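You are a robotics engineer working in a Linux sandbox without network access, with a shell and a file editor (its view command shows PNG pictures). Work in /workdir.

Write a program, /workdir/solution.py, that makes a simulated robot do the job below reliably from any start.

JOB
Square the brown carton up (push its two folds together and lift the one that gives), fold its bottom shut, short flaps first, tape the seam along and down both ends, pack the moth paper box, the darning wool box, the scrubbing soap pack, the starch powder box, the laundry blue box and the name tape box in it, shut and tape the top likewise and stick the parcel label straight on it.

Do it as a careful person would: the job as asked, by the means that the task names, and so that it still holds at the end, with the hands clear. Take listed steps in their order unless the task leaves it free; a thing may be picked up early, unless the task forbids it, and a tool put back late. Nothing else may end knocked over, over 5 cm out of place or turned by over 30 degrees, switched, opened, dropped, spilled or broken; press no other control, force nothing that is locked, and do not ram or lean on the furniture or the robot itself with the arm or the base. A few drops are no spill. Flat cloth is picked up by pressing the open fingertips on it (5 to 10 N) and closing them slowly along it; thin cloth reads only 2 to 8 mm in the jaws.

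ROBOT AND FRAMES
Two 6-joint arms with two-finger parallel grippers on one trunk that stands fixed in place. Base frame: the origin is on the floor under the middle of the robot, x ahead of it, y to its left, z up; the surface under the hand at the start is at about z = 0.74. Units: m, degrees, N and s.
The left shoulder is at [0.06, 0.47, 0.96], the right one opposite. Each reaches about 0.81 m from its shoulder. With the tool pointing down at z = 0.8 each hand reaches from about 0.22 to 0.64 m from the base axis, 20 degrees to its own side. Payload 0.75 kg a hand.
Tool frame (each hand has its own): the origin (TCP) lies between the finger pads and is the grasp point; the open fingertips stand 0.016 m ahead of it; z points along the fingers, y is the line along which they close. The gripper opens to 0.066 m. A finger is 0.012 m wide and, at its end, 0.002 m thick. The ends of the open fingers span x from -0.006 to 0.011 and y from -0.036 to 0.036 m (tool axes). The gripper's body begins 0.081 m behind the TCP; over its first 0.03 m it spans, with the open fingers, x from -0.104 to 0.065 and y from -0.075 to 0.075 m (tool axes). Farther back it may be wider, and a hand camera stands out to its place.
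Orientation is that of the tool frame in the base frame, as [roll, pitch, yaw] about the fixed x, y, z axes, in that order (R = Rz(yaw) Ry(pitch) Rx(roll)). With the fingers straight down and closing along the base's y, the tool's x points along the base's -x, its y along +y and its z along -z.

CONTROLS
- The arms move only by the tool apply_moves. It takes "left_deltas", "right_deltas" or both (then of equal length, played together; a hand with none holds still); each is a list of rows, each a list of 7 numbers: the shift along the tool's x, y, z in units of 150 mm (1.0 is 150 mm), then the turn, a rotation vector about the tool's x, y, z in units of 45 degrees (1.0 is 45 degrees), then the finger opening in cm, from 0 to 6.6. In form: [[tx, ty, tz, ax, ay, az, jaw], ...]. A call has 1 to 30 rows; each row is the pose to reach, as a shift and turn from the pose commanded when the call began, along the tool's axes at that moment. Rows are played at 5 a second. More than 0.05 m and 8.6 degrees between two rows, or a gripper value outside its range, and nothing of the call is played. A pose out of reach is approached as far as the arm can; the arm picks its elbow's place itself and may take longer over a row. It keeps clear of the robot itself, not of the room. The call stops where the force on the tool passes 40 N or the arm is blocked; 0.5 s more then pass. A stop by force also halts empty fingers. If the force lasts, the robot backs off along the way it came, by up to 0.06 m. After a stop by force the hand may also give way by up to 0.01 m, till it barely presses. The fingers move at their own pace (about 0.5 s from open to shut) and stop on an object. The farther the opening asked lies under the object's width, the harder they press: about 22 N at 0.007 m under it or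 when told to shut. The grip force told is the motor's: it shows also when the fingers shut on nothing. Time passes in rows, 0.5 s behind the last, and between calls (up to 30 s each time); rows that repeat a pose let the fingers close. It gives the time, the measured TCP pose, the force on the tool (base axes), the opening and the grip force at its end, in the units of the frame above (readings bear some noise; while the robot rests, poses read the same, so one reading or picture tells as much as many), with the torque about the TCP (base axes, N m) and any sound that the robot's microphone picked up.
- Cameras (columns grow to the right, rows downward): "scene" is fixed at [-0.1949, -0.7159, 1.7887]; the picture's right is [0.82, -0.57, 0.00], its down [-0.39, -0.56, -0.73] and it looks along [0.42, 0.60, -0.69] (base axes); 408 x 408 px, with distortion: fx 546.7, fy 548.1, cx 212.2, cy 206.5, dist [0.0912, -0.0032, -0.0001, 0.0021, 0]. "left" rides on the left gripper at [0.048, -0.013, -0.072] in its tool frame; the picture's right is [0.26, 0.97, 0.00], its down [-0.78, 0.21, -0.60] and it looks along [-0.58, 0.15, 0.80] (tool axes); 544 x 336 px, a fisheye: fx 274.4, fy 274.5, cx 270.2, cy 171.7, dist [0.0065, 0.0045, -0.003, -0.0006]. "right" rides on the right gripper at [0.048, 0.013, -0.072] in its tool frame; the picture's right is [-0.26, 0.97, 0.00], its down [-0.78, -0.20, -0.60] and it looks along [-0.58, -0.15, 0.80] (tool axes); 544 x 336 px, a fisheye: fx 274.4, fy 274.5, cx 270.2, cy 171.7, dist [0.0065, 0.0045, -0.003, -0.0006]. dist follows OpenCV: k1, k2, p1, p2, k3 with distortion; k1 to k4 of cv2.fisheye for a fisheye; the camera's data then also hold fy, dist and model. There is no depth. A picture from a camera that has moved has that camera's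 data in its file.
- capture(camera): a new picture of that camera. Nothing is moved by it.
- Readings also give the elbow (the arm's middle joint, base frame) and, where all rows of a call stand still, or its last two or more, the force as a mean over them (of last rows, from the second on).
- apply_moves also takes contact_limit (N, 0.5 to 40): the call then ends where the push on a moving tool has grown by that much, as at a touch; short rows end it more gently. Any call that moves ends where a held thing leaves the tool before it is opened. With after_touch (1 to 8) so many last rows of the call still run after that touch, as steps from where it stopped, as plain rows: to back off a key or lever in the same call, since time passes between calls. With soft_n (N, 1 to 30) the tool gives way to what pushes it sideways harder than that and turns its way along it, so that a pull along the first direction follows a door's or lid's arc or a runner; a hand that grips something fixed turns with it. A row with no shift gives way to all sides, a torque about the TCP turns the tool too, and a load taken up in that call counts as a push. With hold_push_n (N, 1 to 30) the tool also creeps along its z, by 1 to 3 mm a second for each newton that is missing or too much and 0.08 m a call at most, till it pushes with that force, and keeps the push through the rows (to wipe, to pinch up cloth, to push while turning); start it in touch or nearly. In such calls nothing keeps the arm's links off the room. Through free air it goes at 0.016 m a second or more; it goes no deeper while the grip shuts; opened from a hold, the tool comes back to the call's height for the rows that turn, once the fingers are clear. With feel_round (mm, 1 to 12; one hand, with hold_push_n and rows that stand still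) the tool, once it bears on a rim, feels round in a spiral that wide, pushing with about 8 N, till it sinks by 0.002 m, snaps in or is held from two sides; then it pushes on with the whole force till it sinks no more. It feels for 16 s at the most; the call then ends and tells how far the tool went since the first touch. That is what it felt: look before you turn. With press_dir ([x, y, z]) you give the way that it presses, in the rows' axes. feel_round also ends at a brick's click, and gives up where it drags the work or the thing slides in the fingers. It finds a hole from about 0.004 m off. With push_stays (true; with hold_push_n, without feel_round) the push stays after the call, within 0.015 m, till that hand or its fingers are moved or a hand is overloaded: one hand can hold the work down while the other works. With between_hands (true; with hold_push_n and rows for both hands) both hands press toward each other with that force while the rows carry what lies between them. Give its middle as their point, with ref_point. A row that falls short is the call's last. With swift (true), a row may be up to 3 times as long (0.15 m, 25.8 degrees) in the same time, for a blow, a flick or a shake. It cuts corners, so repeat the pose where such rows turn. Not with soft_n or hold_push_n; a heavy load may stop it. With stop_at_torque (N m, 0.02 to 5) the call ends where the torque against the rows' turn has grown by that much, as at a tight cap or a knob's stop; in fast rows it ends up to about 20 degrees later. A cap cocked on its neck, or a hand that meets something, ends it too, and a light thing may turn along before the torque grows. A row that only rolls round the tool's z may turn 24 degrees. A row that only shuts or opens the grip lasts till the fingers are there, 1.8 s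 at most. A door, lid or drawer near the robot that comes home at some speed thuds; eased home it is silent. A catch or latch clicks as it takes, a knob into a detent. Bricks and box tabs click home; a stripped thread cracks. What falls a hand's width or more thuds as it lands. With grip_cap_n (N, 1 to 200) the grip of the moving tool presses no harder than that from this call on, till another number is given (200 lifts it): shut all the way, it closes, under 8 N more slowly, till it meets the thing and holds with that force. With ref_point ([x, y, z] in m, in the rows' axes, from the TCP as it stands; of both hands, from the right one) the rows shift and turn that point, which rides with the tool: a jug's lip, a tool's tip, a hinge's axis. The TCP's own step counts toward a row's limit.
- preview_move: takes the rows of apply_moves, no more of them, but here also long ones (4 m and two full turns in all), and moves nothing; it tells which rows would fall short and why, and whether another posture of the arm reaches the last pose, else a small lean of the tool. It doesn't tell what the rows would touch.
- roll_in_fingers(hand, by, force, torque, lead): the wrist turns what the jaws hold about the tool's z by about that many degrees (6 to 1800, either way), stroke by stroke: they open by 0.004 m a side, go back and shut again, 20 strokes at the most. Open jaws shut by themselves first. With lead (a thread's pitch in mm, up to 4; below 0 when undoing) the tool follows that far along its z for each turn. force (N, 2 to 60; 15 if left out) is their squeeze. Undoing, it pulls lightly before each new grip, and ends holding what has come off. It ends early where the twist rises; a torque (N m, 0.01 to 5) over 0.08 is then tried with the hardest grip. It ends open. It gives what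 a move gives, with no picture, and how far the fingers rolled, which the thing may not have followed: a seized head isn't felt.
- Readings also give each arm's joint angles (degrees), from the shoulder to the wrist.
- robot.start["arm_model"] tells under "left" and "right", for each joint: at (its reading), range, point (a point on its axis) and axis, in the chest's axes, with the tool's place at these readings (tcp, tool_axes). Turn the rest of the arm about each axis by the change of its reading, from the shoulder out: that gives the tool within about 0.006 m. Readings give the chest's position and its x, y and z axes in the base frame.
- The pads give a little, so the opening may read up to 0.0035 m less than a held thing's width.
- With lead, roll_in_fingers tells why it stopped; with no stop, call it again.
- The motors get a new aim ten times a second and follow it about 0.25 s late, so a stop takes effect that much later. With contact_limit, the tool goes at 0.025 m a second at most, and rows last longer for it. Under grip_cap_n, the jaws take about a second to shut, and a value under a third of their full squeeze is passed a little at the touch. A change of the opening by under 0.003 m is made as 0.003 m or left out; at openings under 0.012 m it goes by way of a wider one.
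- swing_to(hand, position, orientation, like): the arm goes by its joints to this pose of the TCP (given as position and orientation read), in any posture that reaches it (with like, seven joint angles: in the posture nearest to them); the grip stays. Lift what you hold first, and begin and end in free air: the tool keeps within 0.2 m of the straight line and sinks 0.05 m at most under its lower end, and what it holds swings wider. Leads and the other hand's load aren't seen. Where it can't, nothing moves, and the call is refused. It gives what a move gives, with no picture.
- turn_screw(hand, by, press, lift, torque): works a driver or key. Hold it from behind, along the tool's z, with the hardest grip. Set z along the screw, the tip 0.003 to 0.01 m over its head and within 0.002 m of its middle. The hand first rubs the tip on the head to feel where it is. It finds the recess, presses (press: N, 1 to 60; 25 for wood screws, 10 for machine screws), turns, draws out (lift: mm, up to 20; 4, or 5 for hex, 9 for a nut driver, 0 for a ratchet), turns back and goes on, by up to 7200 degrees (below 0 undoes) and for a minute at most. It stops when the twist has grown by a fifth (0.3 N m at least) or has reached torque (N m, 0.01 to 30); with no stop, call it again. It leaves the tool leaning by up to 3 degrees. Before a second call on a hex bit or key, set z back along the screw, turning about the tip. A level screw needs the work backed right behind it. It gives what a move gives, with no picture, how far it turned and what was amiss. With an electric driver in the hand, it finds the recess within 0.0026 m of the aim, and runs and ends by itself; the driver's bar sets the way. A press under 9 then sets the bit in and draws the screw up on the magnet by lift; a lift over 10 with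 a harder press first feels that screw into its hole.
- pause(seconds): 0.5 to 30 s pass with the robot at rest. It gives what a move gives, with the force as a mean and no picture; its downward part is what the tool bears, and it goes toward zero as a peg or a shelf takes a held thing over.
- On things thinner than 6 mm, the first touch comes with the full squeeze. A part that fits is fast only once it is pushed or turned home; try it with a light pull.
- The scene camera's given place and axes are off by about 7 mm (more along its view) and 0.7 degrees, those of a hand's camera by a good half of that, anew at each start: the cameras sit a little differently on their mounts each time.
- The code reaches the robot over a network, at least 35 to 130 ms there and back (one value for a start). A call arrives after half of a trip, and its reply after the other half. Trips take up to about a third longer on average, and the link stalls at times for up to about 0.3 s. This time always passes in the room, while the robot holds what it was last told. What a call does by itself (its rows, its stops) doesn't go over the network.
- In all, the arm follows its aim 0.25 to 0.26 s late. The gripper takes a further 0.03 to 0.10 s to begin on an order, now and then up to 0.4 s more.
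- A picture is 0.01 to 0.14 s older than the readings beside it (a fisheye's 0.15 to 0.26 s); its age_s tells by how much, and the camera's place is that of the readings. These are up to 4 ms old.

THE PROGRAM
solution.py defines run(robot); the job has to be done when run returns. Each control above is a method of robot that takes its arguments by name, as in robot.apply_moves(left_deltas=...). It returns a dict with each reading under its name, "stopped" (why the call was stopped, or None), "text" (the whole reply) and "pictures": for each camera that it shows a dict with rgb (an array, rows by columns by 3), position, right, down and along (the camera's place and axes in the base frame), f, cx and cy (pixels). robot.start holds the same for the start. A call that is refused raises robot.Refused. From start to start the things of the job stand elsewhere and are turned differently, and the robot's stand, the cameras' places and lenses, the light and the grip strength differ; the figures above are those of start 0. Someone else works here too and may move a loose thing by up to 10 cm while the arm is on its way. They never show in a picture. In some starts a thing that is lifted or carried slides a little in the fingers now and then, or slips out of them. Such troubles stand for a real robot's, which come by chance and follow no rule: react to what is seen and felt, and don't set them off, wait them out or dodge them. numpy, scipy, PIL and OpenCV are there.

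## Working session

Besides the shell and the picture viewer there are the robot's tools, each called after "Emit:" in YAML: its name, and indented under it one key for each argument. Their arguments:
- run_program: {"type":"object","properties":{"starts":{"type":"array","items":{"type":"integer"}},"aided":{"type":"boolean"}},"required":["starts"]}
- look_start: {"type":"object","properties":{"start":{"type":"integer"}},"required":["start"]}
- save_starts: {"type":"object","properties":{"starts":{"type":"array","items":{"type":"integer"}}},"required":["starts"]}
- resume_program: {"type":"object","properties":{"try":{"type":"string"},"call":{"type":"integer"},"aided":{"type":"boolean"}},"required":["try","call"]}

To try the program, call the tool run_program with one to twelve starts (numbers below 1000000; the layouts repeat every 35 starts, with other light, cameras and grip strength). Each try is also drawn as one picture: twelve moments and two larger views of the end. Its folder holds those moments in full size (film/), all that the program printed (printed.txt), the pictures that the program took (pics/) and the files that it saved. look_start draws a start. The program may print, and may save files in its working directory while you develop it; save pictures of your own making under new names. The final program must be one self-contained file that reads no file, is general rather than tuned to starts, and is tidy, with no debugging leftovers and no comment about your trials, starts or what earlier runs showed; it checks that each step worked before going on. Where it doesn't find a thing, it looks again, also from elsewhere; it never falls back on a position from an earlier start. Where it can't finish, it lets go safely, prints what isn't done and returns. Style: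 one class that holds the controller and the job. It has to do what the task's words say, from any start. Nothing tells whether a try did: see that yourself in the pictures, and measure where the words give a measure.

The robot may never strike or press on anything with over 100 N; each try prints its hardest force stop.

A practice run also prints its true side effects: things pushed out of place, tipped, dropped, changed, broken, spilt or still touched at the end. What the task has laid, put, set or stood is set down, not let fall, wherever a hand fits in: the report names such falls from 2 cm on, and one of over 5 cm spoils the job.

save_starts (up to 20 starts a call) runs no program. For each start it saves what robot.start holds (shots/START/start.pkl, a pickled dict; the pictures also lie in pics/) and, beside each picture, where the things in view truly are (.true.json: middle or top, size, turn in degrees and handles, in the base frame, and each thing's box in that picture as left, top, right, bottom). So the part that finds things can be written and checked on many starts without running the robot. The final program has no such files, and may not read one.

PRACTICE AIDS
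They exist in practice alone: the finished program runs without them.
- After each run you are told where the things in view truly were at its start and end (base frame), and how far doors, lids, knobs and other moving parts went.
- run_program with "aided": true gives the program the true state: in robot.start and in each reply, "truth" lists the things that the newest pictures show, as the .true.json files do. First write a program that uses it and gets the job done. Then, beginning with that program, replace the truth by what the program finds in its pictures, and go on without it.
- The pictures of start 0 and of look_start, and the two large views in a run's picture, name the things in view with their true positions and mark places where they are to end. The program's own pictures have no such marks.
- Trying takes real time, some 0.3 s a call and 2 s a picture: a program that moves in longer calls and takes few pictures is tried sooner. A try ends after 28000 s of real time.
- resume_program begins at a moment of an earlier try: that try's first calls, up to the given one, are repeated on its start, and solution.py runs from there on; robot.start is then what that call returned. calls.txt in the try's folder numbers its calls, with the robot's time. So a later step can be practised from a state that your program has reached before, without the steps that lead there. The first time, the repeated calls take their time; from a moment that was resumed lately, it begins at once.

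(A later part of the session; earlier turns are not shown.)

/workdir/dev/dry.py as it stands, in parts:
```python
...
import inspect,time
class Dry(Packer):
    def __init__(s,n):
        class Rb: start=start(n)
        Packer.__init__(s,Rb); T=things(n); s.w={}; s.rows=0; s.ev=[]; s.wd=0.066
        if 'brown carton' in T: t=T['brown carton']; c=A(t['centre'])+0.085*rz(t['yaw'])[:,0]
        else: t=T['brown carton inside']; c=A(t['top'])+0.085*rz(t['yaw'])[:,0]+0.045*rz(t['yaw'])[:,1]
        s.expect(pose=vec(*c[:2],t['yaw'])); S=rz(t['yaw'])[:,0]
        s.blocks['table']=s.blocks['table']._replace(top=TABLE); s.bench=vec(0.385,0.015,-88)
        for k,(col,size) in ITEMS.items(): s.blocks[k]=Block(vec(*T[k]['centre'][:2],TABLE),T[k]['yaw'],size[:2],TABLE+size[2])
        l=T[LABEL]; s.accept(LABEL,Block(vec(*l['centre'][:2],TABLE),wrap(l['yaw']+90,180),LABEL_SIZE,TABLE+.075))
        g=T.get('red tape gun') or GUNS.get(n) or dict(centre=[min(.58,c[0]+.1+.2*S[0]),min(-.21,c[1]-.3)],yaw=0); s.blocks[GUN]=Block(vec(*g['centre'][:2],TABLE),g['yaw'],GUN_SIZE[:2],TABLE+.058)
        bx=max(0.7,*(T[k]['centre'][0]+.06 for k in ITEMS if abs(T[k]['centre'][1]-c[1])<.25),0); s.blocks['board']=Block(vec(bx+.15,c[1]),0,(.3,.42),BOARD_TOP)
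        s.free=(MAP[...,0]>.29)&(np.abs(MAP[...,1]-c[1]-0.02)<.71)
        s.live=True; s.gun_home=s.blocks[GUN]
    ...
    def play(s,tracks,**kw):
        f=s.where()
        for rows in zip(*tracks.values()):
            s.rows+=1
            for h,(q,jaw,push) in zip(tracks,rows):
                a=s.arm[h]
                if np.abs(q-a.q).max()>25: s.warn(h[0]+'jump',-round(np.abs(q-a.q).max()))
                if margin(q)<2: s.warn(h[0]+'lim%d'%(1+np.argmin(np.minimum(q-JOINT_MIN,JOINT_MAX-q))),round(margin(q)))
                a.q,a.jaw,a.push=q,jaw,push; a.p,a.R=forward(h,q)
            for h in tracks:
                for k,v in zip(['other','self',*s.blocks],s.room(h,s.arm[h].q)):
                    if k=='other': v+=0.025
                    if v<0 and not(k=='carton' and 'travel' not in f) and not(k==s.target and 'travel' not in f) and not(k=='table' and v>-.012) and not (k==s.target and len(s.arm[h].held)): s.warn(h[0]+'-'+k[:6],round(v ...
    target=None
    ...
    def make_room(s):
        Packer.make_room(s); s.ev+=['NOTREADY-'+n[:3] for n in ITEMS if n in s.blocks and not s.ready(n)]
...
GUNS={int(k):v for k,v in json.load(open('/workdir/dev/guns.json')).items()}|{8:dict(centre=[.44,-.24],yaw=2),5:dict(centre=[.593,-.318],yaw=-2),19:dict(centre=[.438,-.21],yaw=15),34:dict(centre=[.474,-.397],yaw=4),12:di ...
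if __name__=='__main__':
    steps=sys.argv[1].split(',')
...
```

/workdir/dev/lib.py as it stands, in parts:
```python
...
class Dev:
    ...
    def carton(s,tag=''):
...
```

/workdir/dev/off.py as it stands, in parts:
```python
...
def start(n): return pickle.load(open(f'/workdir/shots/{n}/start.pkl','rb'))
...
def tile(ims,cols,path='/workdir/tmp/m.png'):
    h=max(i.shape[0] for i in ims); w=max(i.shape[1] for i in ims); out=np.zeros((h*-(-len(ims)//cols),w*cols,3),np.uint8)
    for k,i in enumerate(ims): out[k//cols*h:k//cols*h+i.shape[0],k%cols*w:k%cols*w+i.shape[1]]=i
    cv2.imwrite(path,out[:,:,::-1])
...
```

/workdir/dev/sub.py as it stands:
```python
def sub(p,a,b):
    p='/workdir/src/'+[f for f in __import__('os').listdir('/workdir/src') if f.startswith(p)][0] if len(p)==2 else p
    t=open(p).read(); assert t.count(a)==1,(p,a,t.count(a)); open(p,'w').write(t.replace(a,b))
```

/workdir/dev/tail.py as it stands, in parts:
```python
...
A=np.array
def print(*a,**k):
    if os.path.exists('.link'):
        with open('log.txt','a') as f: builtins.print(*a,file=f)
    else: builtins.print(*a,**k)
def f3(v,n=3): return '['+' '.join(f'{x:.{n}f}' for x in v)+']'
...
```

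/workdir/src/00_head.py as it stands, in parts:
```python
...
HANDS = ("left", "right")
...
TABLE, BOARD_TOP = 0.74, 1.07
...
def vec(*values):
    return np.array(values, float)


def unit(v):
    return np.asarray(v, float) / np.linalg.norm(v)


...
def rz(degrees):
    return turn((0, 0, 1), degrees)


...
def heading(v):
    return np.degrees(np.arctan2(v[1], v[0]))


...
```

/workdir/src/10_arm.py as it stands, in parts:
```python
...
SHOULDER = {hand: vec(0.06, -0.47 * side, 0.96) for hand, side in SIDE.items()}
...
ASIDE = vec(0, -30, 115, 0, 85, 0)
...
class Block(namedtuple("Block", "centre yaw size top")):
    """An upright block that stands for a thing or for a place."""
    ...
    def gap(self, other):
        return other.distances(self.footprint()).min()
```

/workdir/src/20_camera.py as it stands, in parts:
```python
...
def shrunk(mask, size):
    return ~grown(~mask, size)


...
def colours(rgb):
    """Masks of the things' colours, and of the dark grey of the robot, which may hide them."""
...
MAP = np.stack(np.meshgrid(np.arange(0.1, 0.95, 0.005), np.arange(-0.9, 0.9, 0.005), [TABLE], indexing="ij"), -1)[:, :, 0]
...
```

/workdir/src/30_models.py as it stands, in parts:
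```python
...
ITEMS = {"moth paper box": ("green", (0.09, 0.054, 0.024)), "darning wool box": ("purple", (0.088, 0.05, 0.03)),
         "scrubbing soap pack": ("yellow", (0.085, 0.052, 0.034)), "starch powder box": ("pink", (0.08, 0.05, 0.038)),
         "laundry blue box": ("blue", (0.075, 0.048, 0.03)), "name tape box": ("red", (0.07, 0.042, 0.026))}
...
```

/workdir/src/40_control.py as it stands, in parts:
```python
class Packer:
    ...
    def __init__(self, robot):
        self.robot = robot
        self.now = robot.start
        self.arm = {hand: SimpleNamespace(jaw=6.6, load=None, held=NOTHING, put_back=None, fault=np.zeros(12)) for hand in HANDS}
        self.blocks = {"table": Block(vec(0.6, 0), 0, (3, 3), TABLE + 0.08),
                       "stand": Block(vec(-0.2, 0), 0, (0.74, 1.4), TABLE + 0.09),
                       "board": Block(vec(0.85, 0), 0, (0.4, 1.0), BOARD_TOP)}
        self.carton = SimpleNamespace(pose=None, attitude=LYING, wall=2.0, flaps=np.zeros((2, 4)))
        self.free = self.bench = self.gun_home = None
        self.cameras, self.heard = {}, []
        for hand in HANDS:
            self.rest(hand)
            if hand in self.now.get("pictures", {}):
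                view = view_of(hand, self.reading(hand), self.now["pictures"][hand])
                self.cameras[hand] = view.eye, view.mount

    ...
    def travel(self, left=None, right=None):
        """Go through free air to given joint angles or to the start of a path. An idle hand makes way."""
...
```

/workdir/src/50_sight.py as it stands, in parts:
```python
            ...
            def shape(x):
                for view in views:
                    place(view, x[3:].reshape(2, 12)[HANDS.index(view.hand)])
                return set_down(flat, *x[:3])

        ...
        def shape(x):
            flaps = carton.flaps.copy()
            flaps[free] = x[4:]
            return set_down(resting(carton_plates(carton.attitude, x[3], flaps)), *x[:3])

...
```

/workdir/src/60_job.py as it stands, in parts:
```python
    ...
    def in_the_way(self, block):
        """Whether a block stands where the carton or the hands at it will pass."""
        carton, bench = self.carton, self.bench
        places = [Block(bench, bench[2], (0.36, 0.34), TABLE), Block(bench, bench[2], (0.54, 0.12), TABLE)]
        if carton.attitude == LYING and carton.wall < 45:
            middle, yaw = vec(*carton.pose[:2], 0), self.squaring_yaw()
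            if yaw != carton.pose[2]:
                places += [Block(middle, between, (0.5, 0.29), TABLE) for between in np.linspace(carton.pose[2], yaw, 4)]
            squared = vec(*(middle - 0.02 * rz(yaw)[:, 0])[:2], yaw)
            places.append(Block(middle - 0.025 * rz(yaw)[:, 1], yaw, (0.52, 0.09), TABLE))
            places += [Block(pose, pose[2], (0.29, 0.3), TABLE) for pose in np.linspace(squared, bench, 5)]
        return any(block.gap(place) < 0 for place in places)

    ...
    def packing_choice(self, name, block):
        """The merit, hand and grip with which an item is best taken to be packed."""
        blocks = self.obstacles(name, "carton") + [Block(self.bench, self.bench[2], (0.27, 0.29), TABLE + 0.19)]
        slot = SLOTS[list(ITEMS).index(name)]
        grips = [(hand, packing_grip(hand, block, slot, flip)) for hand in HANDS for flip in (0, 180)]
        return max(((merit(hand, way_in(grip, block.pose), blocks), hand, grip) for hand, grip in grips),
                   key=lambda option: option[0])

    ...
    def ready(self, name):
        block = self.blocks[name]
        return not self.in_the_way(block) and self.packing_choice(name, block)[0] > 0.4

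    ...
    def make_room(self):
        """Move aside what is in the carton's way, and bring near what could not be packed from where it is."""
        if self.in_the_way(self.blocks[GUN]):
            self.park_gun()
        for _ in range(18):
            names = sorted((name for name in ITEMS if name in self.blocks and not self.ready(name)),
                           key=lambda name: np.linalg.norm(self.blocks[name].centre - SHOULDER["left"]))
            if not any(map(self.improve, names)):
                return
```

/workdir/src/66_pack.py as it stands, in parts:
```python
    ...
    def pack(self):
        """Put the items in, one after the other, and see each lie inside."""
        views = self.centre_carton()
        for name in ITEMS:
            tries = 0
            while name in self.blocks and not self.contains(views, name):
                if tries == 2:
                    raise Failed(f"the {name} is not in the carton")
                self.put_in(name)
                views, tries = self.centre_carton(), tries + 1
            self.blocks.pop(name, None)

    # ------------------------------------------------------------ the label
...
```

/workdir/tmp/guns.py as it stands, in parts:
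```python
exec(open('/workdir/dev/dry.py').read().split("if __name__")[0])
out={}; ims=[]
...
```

```bash
cd /workdir && python3 - <<'E'
exec(open('dev/sub.py').read())
sub('dev/dry.py',"if v<0 and not(k=='carton'","if v<0 and not(k=='table' and 'gun' in f and 'travel' not in f) and not(k=='carton'")
sub('60','yaw, (0.52, 0.09), TABLE))','yaw, (0.53 + 0.3 * (block.top - TABLE > 0.05) * 0.2, 0.09), TABLE))')
sub('60','(0.53 + 0.3 * (block.top - TABLE > 0.05) * 0.2, 0.09)','(0.43 + 2.6 * (block.top - TABLE), 0.09)')
E
cat > dev/plan.py <<'E'
exec(open('/workdir/dev/dry.py').read().split("if __name__")[0])
COL=dict(green=(0,170,0),purple=(150,0,200),yellow=(220,200,0),pink=(255,120,180),blue=(0,60,255),red=(255,0,0))
def plan(d,title='',marks=()):
    k=260; im=np.full((int(.85*k),int(1.6*k),3),255,np.uint8); px=lambda p:(int((.8-p[1])*k),int((.9-p[0])*k))
    def poly(b,c,t=1): cv2.polylines(im,[A([px(b.centre+rz(b.yaw)@vec(sx*b.size[0]/2,sy*b.size[1]/2,0)) for sx,sy in((1,1),(1,-1),(-1,-1),(-1,1))])],True,c,t)
    for n,b in d.blocks.items():
        if n not in('table','stand'): poly(b._replace(centre=vec(*b.centre[:2],0)),COL[ITEMS[n][0]] if n in ITEMS else (0,0,0),2 if n in marks else 1)
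    poly(Block(vec(*d.bench[:2],0),-88,(.24,.17),0),(170,170,170))
    for h in HANDS: cv2.circle(im,px(SHOULDER[h]),int(.597*k),(200,200,255),1)
    cv2.putText(im,title,(4,14),0,.5,(0,0,0),1); return im
if __name__=='__main__':
    ims=[]
    for n in map(int,sys.argv[1:]):
        d=Dry(n); d.travel(ASIDE,ASIDE)
        try: d.make_room()
        except Failed as e: print(n,e)
        ims.append(plan(d,str(n),[k for k in ITEMS if not d.ready(k)]))
    tile(ims,3)
E
python3 dev/plan.py 1 2 6 8 14 15 25 29 30 33 34 32
```

```text
32 there is no room for the tape gun
```

View /workdir/tmp/m.png

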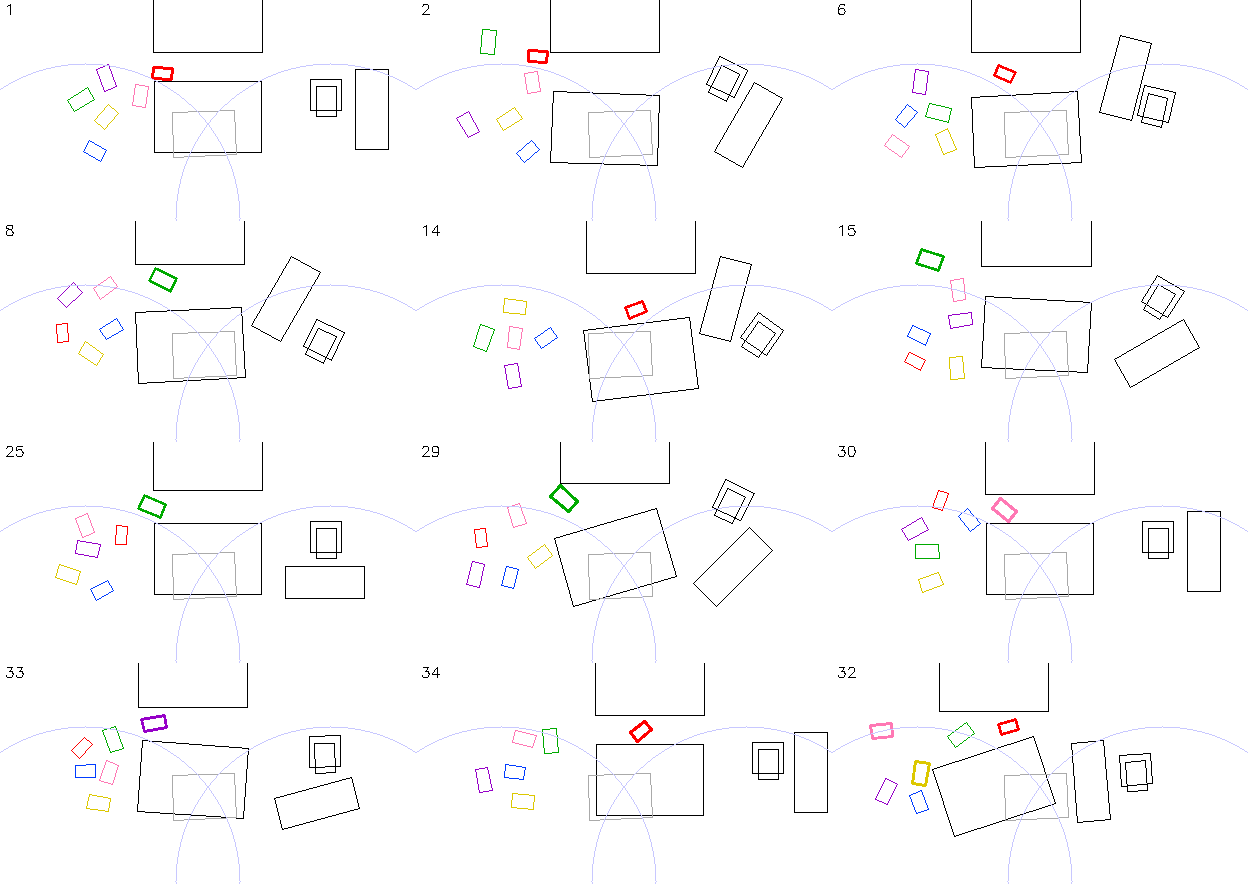

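```bash
cd /workdir && cat > tmp/a.py <<'E'
exec(open('/workdir/dev/dry.py').read().split("if __name__")[0])
for n in range(35):
    S=start(n); P=S['pictures']['scene']
    K=A([[P['f'],0,P['cx']],[0,P['fy'],P['cy']],[0,0,1]]); C=np.column_stack([P[k] for k in('right','down','along')]); o=A(P['position'])
    q=(MAP.reshape(-1,3)-o)@C; px=cv2.projectPoints(q,np.zeros(3),np.zeros(3),K,A(P['dist'],float))[0][:,0].round().astype(int)
    M=colours(P['rgb'])['table']; ok=(px>=0).all(1)&(px[:,0]<M.shape[1])&(px[:,1]<M.shape[0])&(np.abs(q[:,:2]/q[:,2:]).max(1)<.8); px=px*ok[:,None]
    G=(M[px[:,1],px[:,0]]&ok).reshape(MAP.shape[:2]); ok=ok.reshape(G.shape); G=shrunk(G,3); xs=(MAP[:,0,0]>.35)&(MAP[:,0,0]<.75)
    col=G[xs].sum(0)>8; ys=MAP[0,col,1]; seen=MAP[0,ok[xs].sum(0)>8,1]; row=G[:,np.abs(MAP[0,:,1])<.6].sum(1)>25
    d=Dry(n); print(n,'flat',f3(d.carton.pose,2),'y %.2f%s %.2f%s'%(ys.min(),'?'*int(ys.min()-seen.min()<.02),ys.max(),'?'*int(seen.max()-ys.max()<.02)),'edge %.2f'%MAP[row,0,0].min(),end=' | ' if n%2==0 else '\n')
E
python3 tmp/a.py
```

```text
0 flat [0.39 0.21 -58.00] y -0.47? 0.90? edge 0.23 | 1 flat [0.45 0.00 -90.00] y -0.75 0.65 edge 0.26
2 flat [0.41 0.07 -92.00] y -0.66 0.81 edge 0.26 | 3 flat [0.45 0.10 -90.00] y -0.61? 0.81 edge 0.25
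4 flat [0.32 -0.06 -87.00] y -0.81 0.65? edge 0.23 | 5 flat [0.42 -0.01 -79.00] y -0.71? 0.73 edge 0.27
6 flat [0.40 0.05 -87.00] y -0.66? 0.76 edge 0.24 | 7 flat [0.36 -0.02 -83.00] y -0.77 0.51 edge 0.23
8 flat [0.42 0.07 -87.00] y -0.65 0.75? edge 0.26 | 9 flat [0.40 -0.05 -90.00] y -0.79 0.57? edge 0.26
10 flat [0.44 -0.00 -88.00] y -0.59? 0.68 edge 0.27 | 11 flat [0.39 0.01 -84.00] y -0.66 0.76 edge 0.20
12 flat [0.46 0.06 -99.00] y -0.56? 0.81 edge 0.27 | 13 flat [0.37 -0.08 -80.00] y -0.79 0.66 edge 0.23
14 flat [0.37 -0.07 -83.00] y -0.80 0.66 edge 0.22 | 15 flat [0.46 0.01 -93.00] y -0.72 0.72 edge 0.26
16 flat [0.39 -0.01 -75.00] y -0.73 0.73 edge 0.27 | 17 flat [0.50 -0.05 -90.00] y -0.64? 0.65 edge 0.32
18 flat [0.49 -0.03 -90.00] y -0.57? 0.75 edge 0.27 | 19 flat [0.40 0.07 -54.00] y -0.66 0.84 edge 0.20
20 flat [0.42 -0.04 -90.00] y -0.81 0.67 edge 0.23 | 21 flat [0.40 -0.03 -94.00] y -0.58? 0.70 edge 0.23
22 flat [0.40 0.03 -84.00] y -0.65? 0.74 edge 0.27 | 23 flat [0.42 -0.01 -92.00] y -0.72 0.72 edge 0.28
24 flat [0.40 0.10 -90.00] y -0.60? 0.90? edge 0.30 | 25 flat [0.45 0.00 -90.00] y -0.72 0.72 edge 0.26
26 flat [0.45 0.05 -90.00] y -0.51? 0.77 edge 0.28 | 27 flat [0.45 0.05 -65.00] y -0.72 0.71 edge 0.25
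28 flat [0.43 0.05 -67.00] y -0.75 0.69 edge 0.25 | 29 flat [0.46 0.03 -74.00] y -0.70 0.69? edge 0.31
30 flat [0.45 0.00 -90.00] y -0.54? 0.76 edge 0.27 | 31 flat [0.40 0.10 -90.00] y -0.51? 0.85 edge 0.25
32 flat [0.43 0.18 -72.00] y -0.60 0.85 edge 0.28 | 33 flat [0.45 0.06 -94.00] y -0.70 0.76 edge 0.29
34 flat [0.45 -0.10 -90.00] y -0.82 0.61 edge 0.25 | 
```

```bash
cd /workdir && python3 - <<'E'
exec(open('dev/sub.py').read())
sub('dev/dry.py',"s.free=(MAP[...,0]>.29)&(np.abs(MAP[...,1]-c[1]-0.02)<.71)","s.free=(MAP[...,0]>EDGE[n])&(np.abs(MAP[...,1]-MID[n])<.71); s.bench[0]=max(.385,EDGE[n]+.07)")
sub('dev/dry.py',"class Dry(Packer):","""EDGE=[.23,.26,.26,.25,.23,.27,.24,.23,.26,.26,.27,.2,.27,.23,.22,.26,.27,.32,.27,.2,.23,.23,.27,.28,.3,.26,.28,.25,.25,.31,.27,.25,.28,.29,.25]
MID=[.18,-.05,.07,.09,-.09,.01,.04,-.05,.07,-.07,-.04,.05,.09,-.07,-.07,0,0,-.07,.03,.09,-.07,-.02,.02,0,.15,0,.05,0,-.03,.02,.04,.13,.12,.03,-.1]
class Dry(Packer):""")
sub('40','''        self.cameras, self.heard = {}, []''','''        self.cameras, self.heard, self.stranded = {}, [], set()''')
sub('60','''        return any(block.gap(place) < 0 for place in places)''','''        for far in (self.blocks[name] for name in self.stranded if self.blocks[name].size != block.size):
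            inward = unit((SHOULDER["left"] - far.centre) * (1, 1, 0))
            places.append(Block(far.centre + 0.09 * inward, heading(inward), (0.18, 0.12), TABLE))
        return any(block.gap(place) < 0 for place in places)''')
sub('60','''        """Whether a block stands where the carton or the hands at it will pass."""''','''        """Whether a block stands where the carton or the hands at it will pass, or before an item that is hard to reach."""''')
sub('60','''            if not any(map(self.improve, names)):
                return
''','''            self.stranded &= set(names)
            if not any(map(self.improve, names)):
                far = {name for name in names if self.packing_choice(name, self.blocks[name])[0] < 0}
                if far <= self.stranded:
                    return
                self.stranded |= far
''')
sub('66','''            self.blocks.pop(name, None)''','''            self.blocks.pop(name, None)
            self.stranded.discard(name)''')
E
S="make_room,square,invert,fold_flaps,tape,set_upright,flare,pack,fold_flaps,tape,stick_label,return_gun,finish"
(python3 dev/dry.py $S $(seq 0 17) > tmp/d1.txt 2>&1 & python3 dev/dry.py $S $(seq 18 34) > tmp/d2.txt 2>&1; wait); cat tmp/d1.txt tmp/d2.txt | sed 's/ tapR tapR//g; s/motL darL scrL staL lauL namL/ALL/' | cut -c1-400
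```

```text
0 9s tapR scrL staL TWIST ALL L-15/30/-1 tapR fold_long_flaps/fold:l-other=-2 fold_long_flaps/fold:r-other=-2 stick_label/take_label:r-feeder=-29
1 6s tapR scrL darL staL NOTREADY-nam motL darL scrL staL lauL NOTREADY-nam FAILED the name tape box is out of reach fold_long_flaps/fold:l-other=-2 fold_long_flaps/fold:r-other=-2
2 8s tapR staL RAKE-nam-l43-74 scrL ALL L0/20/1 tapR fold_long_flaps/fold:l-other=-2 fold_long_flaps/fold:r-other=-2 stick_label/take_label:r-feeder=-23
3 8s tapR ALL L0/20/1 tapR fold_long_flaps/fold:l-other=-2 fold_long_flaps/fold:r-other=-2 stick_label/take_label:r-feeder=-23
4 8s tapR namL RAKE-mot-l43-104 ALL L15/20/1 tapR fold_long_flaps/fold:l-other=-2 fold_long_flaps/fold:r-other=-2 put_in/take_item:l-darnin=-5 stick_label/take_label:r-feeder=-33
5 8s tapR darL staL ALL L0/20/1 tapR fold_long_flaps/fold:l-other=-2 fold_long_flaps/fold:r-other=-2 stick_label/take_label:r-feeder=-23
6 5s tapR NOTREADY-nam motL darL scrL staL lauL NOTREADY-nam FAILED the name tape box is out of reach fold_long_flaps/fold:l-other=-2 fold_long_flaps/fold:r-other=-2
7 8s tapR scrL darL staL namL ALL L0/20/1 tapR square/prise:r-tape g=-2 fold_long_flaps/fold:l-other=-2 fold_long_flaps/fold:r-other=-2 stick_label/take_label:r-feeder=-23
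8 4s tapR scrL NOTREADY-mot NOTREADY-mot FAILED the moth paper box is out of reach fold_long_flaps/fold:l-other=-2 fold_long_flaps/fold:r-other=-2
9 8s tapR scrL namL ALL L15/20/1 tapR fold_long_flaps/fold:l-other=-2 fold_long_flaps/fold:r-other=-2 stick_label/take_label:r-feeder=-33
10 8s tapR staL ALL L0/20/1 tapR fold_long_flaps/fold:l-other=-2 fold_long_flaps/fold:r-other=-2 stick_label/take_label:r-feeder=-23
11 8s tapR ALL L0/40/1 tapR fold_long_flaps/fold:l-other=-2 fold_long_flaps/fold:r-other=-2 stick_label/take_label:r-table=-13 stick_label/take_label:r-feeder=-23
12 8s tapR ALL L0/40/1 tapR fold_long_flaps/fold:l-other=-2 fold_long_flaps/fold:r-other=-2 stick_label/take_label:r-table=-13 stick_label/take_label:r-feeder=-22
13 8s tapR scrL namL RAKE-mot-l29-66 ALL L15/20/1 tapR fold_long_flaps/fold:l-other=-2 fold_long_flaps/fold:r-other=-2 stick_label/take_label:r-feeder=-33
14 9s tapR staL scrL lauL RAKE-mot-l36-88 motL NOTREADY-nam motL darL scrL staL lauL NOTREADY-nam FAILED the name tape box is out of reach improve/take_item:l-scrubb=-6 fold_long_flaps/fold:l-other=-2 fold_long_flaps/fold:r-other=-2
15 4s tapR namL NOTREADY-mot NOTREADY-mot FAILED the moth paper box is out of reach fold_long_flaps/fold:l-other=-2 fold_long_flaps/fold:r-other=-2
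16 8s tapR staL ALL L-15/20/-1 tapR fold_long_flaps/fold:l-other=-2 fold_long_flaps/fold:r-other=-2 stick_label/take_label:r-feeder=-33
17 8s tapR scrL ALL L0/20/1 tapR fold_long_flaps/fold:l-other=-2 fold_long_flaps/fold:r-other=-2 stick_label/take_label:r-feeder=-23
18 8s tapR scrL staL ALL L15/40/1 tapR fold_long_flaps/fold:l-other=-2 fold_long_flaps/fold:r-other=-2 stick_label/take_label:r-table=-13 stick_label/take_label:r-feeder=-26
19 9s tapR scrL namL motL TWIST ALL L0/20/1 tapR twist_flat/twist_flat:r-tape g=-1 fold_long_flaps/fold:l-other=-2 fold_long_flaps/fold:r-other=-2 stick_label/take_label:r-feeder=-23
20 8s tapR scrL staL RAKE-dar-l15-30 ALL L45/40/1 tapR fold_long_flaps/fold:l-other=-2 fold_long_flaps/fold:r-other=-2 stick_label/take_label:r-table=-13 stick_label/take_label:r-feeder=-46 stick_label/travel:r-feeder=-3
21 8s tapR scrL namL motL staL ALL L-30/20/-1 tapR fold_long_flaps/fold:l-other=-2 fold_long_flaps/fold:r-other=-2 stick_label/take_label:r-feeder=-49
22 8s tapR scrL RAKE-nam-l50-95 namL ALL L0/20/1 tapR fold_long_flaps/fold:l-other=-2 fold_long_flaps/fold:r-other=-2 stick_label/take_label:r-feeder=-23
23 8s tapR scrL ALL L15/30/1 tapR fold_long_flaps/fold:l-other=-2 fold_long_flaps/fold:r-other=-2 stick_label/take_label:r-feeder=-29
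24 1s FAILED there is no room for the tape gun
25 4s tapR scrL namL NOTREADY-mot NOTREADY-mot FAILED the moth paper box is out of reach fold_long_flaps/fold:l-other=-2 fold_long_flaps/fold:r-other=-2
26 8s tapR ALL L0/20/1 tapR fold_long_flaps/fold:l-other=-2 fold_long_flaps/fold:r-other=-2 stick_label/take_label:r-feeder=-23
27 8s tapR staL TWIST ALL L0/20/1 tapR square/prise:r-tape g=-2 fold_long_flaps/fold:l-other=-2 fold_long_flaps/fold:r-other=-2 stick_label/take_label:r-feeder=-23
28 8s tapR scrL namL TWIST ALL L0/20/1 square/prise:r-tape g=-2 fold_long_flaps/fold:l-other=-2 fold_long_flaps/fold:r-other=-2 stick_label/take_label:r-feeder=-23
29 4s tapR darL NOTREADY-mot NOTREADY-mot FAILED the moth paper box is out of reach fold_long_flaps/fold:l-other=-2 fold_long_flaps/fold:r-other=-2
30 5s tapR scrL lauL NOTREADY-sta motL darL scrL NOTREADY-sta FAILED the starch powder box is out of reach square/prise:r-tape g=-2 fold_long_flaps/fold:l-other=-2 fold_long_flaps/fold:r-other=-2
31 9s tapR scrL ALL L0/20/1 tapR fold_long_flaps/fold:l-other=-2 fold_long_flaps/fold:r-other=-2 stick_label/take_label:r-feeder=-23
32 6s tapR scrL staL NOTREADY-nam motL darL scrL staL lauL NOTREADY-nam FAILED the name tape box is out of reach fold_long_flaps/fold:l-other=-2 fold_long_flaps/fold:r-other=-2
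33 5s tapR scrL NOTREADY-dar motL NOTREADY-dar FAILED the darning wool box is out of reach fold_long_flaps/fold:l-other=-2 fold_long_flaps/fold:r-other=-2
34 6s tapR lauL darL NOTREADY-nam motL darL scrL staL lauL NOTREADY-nam FAILED the name tape box is out of reach fold_long_flaps/fold:l-other=-2 fold_long_flaps/fold:r-other=-2
```

```bash
cd /workdir; ls; wc -l src/*.py dev/*.py
```

```text
dev
pics
runs
shots
solution.py
src
start0
tmp
   112 src/00_head.py
   163 src/10_arm.py
   198 src/20_camera.py
    91 src/30_models.py
   105 src/35_poses.py
   216 src/40_control.py
   152 src/50_sight.py
   225 src/60_job.py
   187 src/62_square.py
   124 src/64_seal.py
   172 src/66_pack.py
     4 src/90_run.py
    73 dev/dry.py
     5 dev/exp.py
   251 dev/exp_old.py
    23 dev/lay.py
   243 dev/lib.py
    18 dev/mont.py
    31 dev/off.py
    18 dev/plan.py
     3 dev/sub.py
    94 dev/tail.py
    23 dev/truepose.py
  2531 total
```

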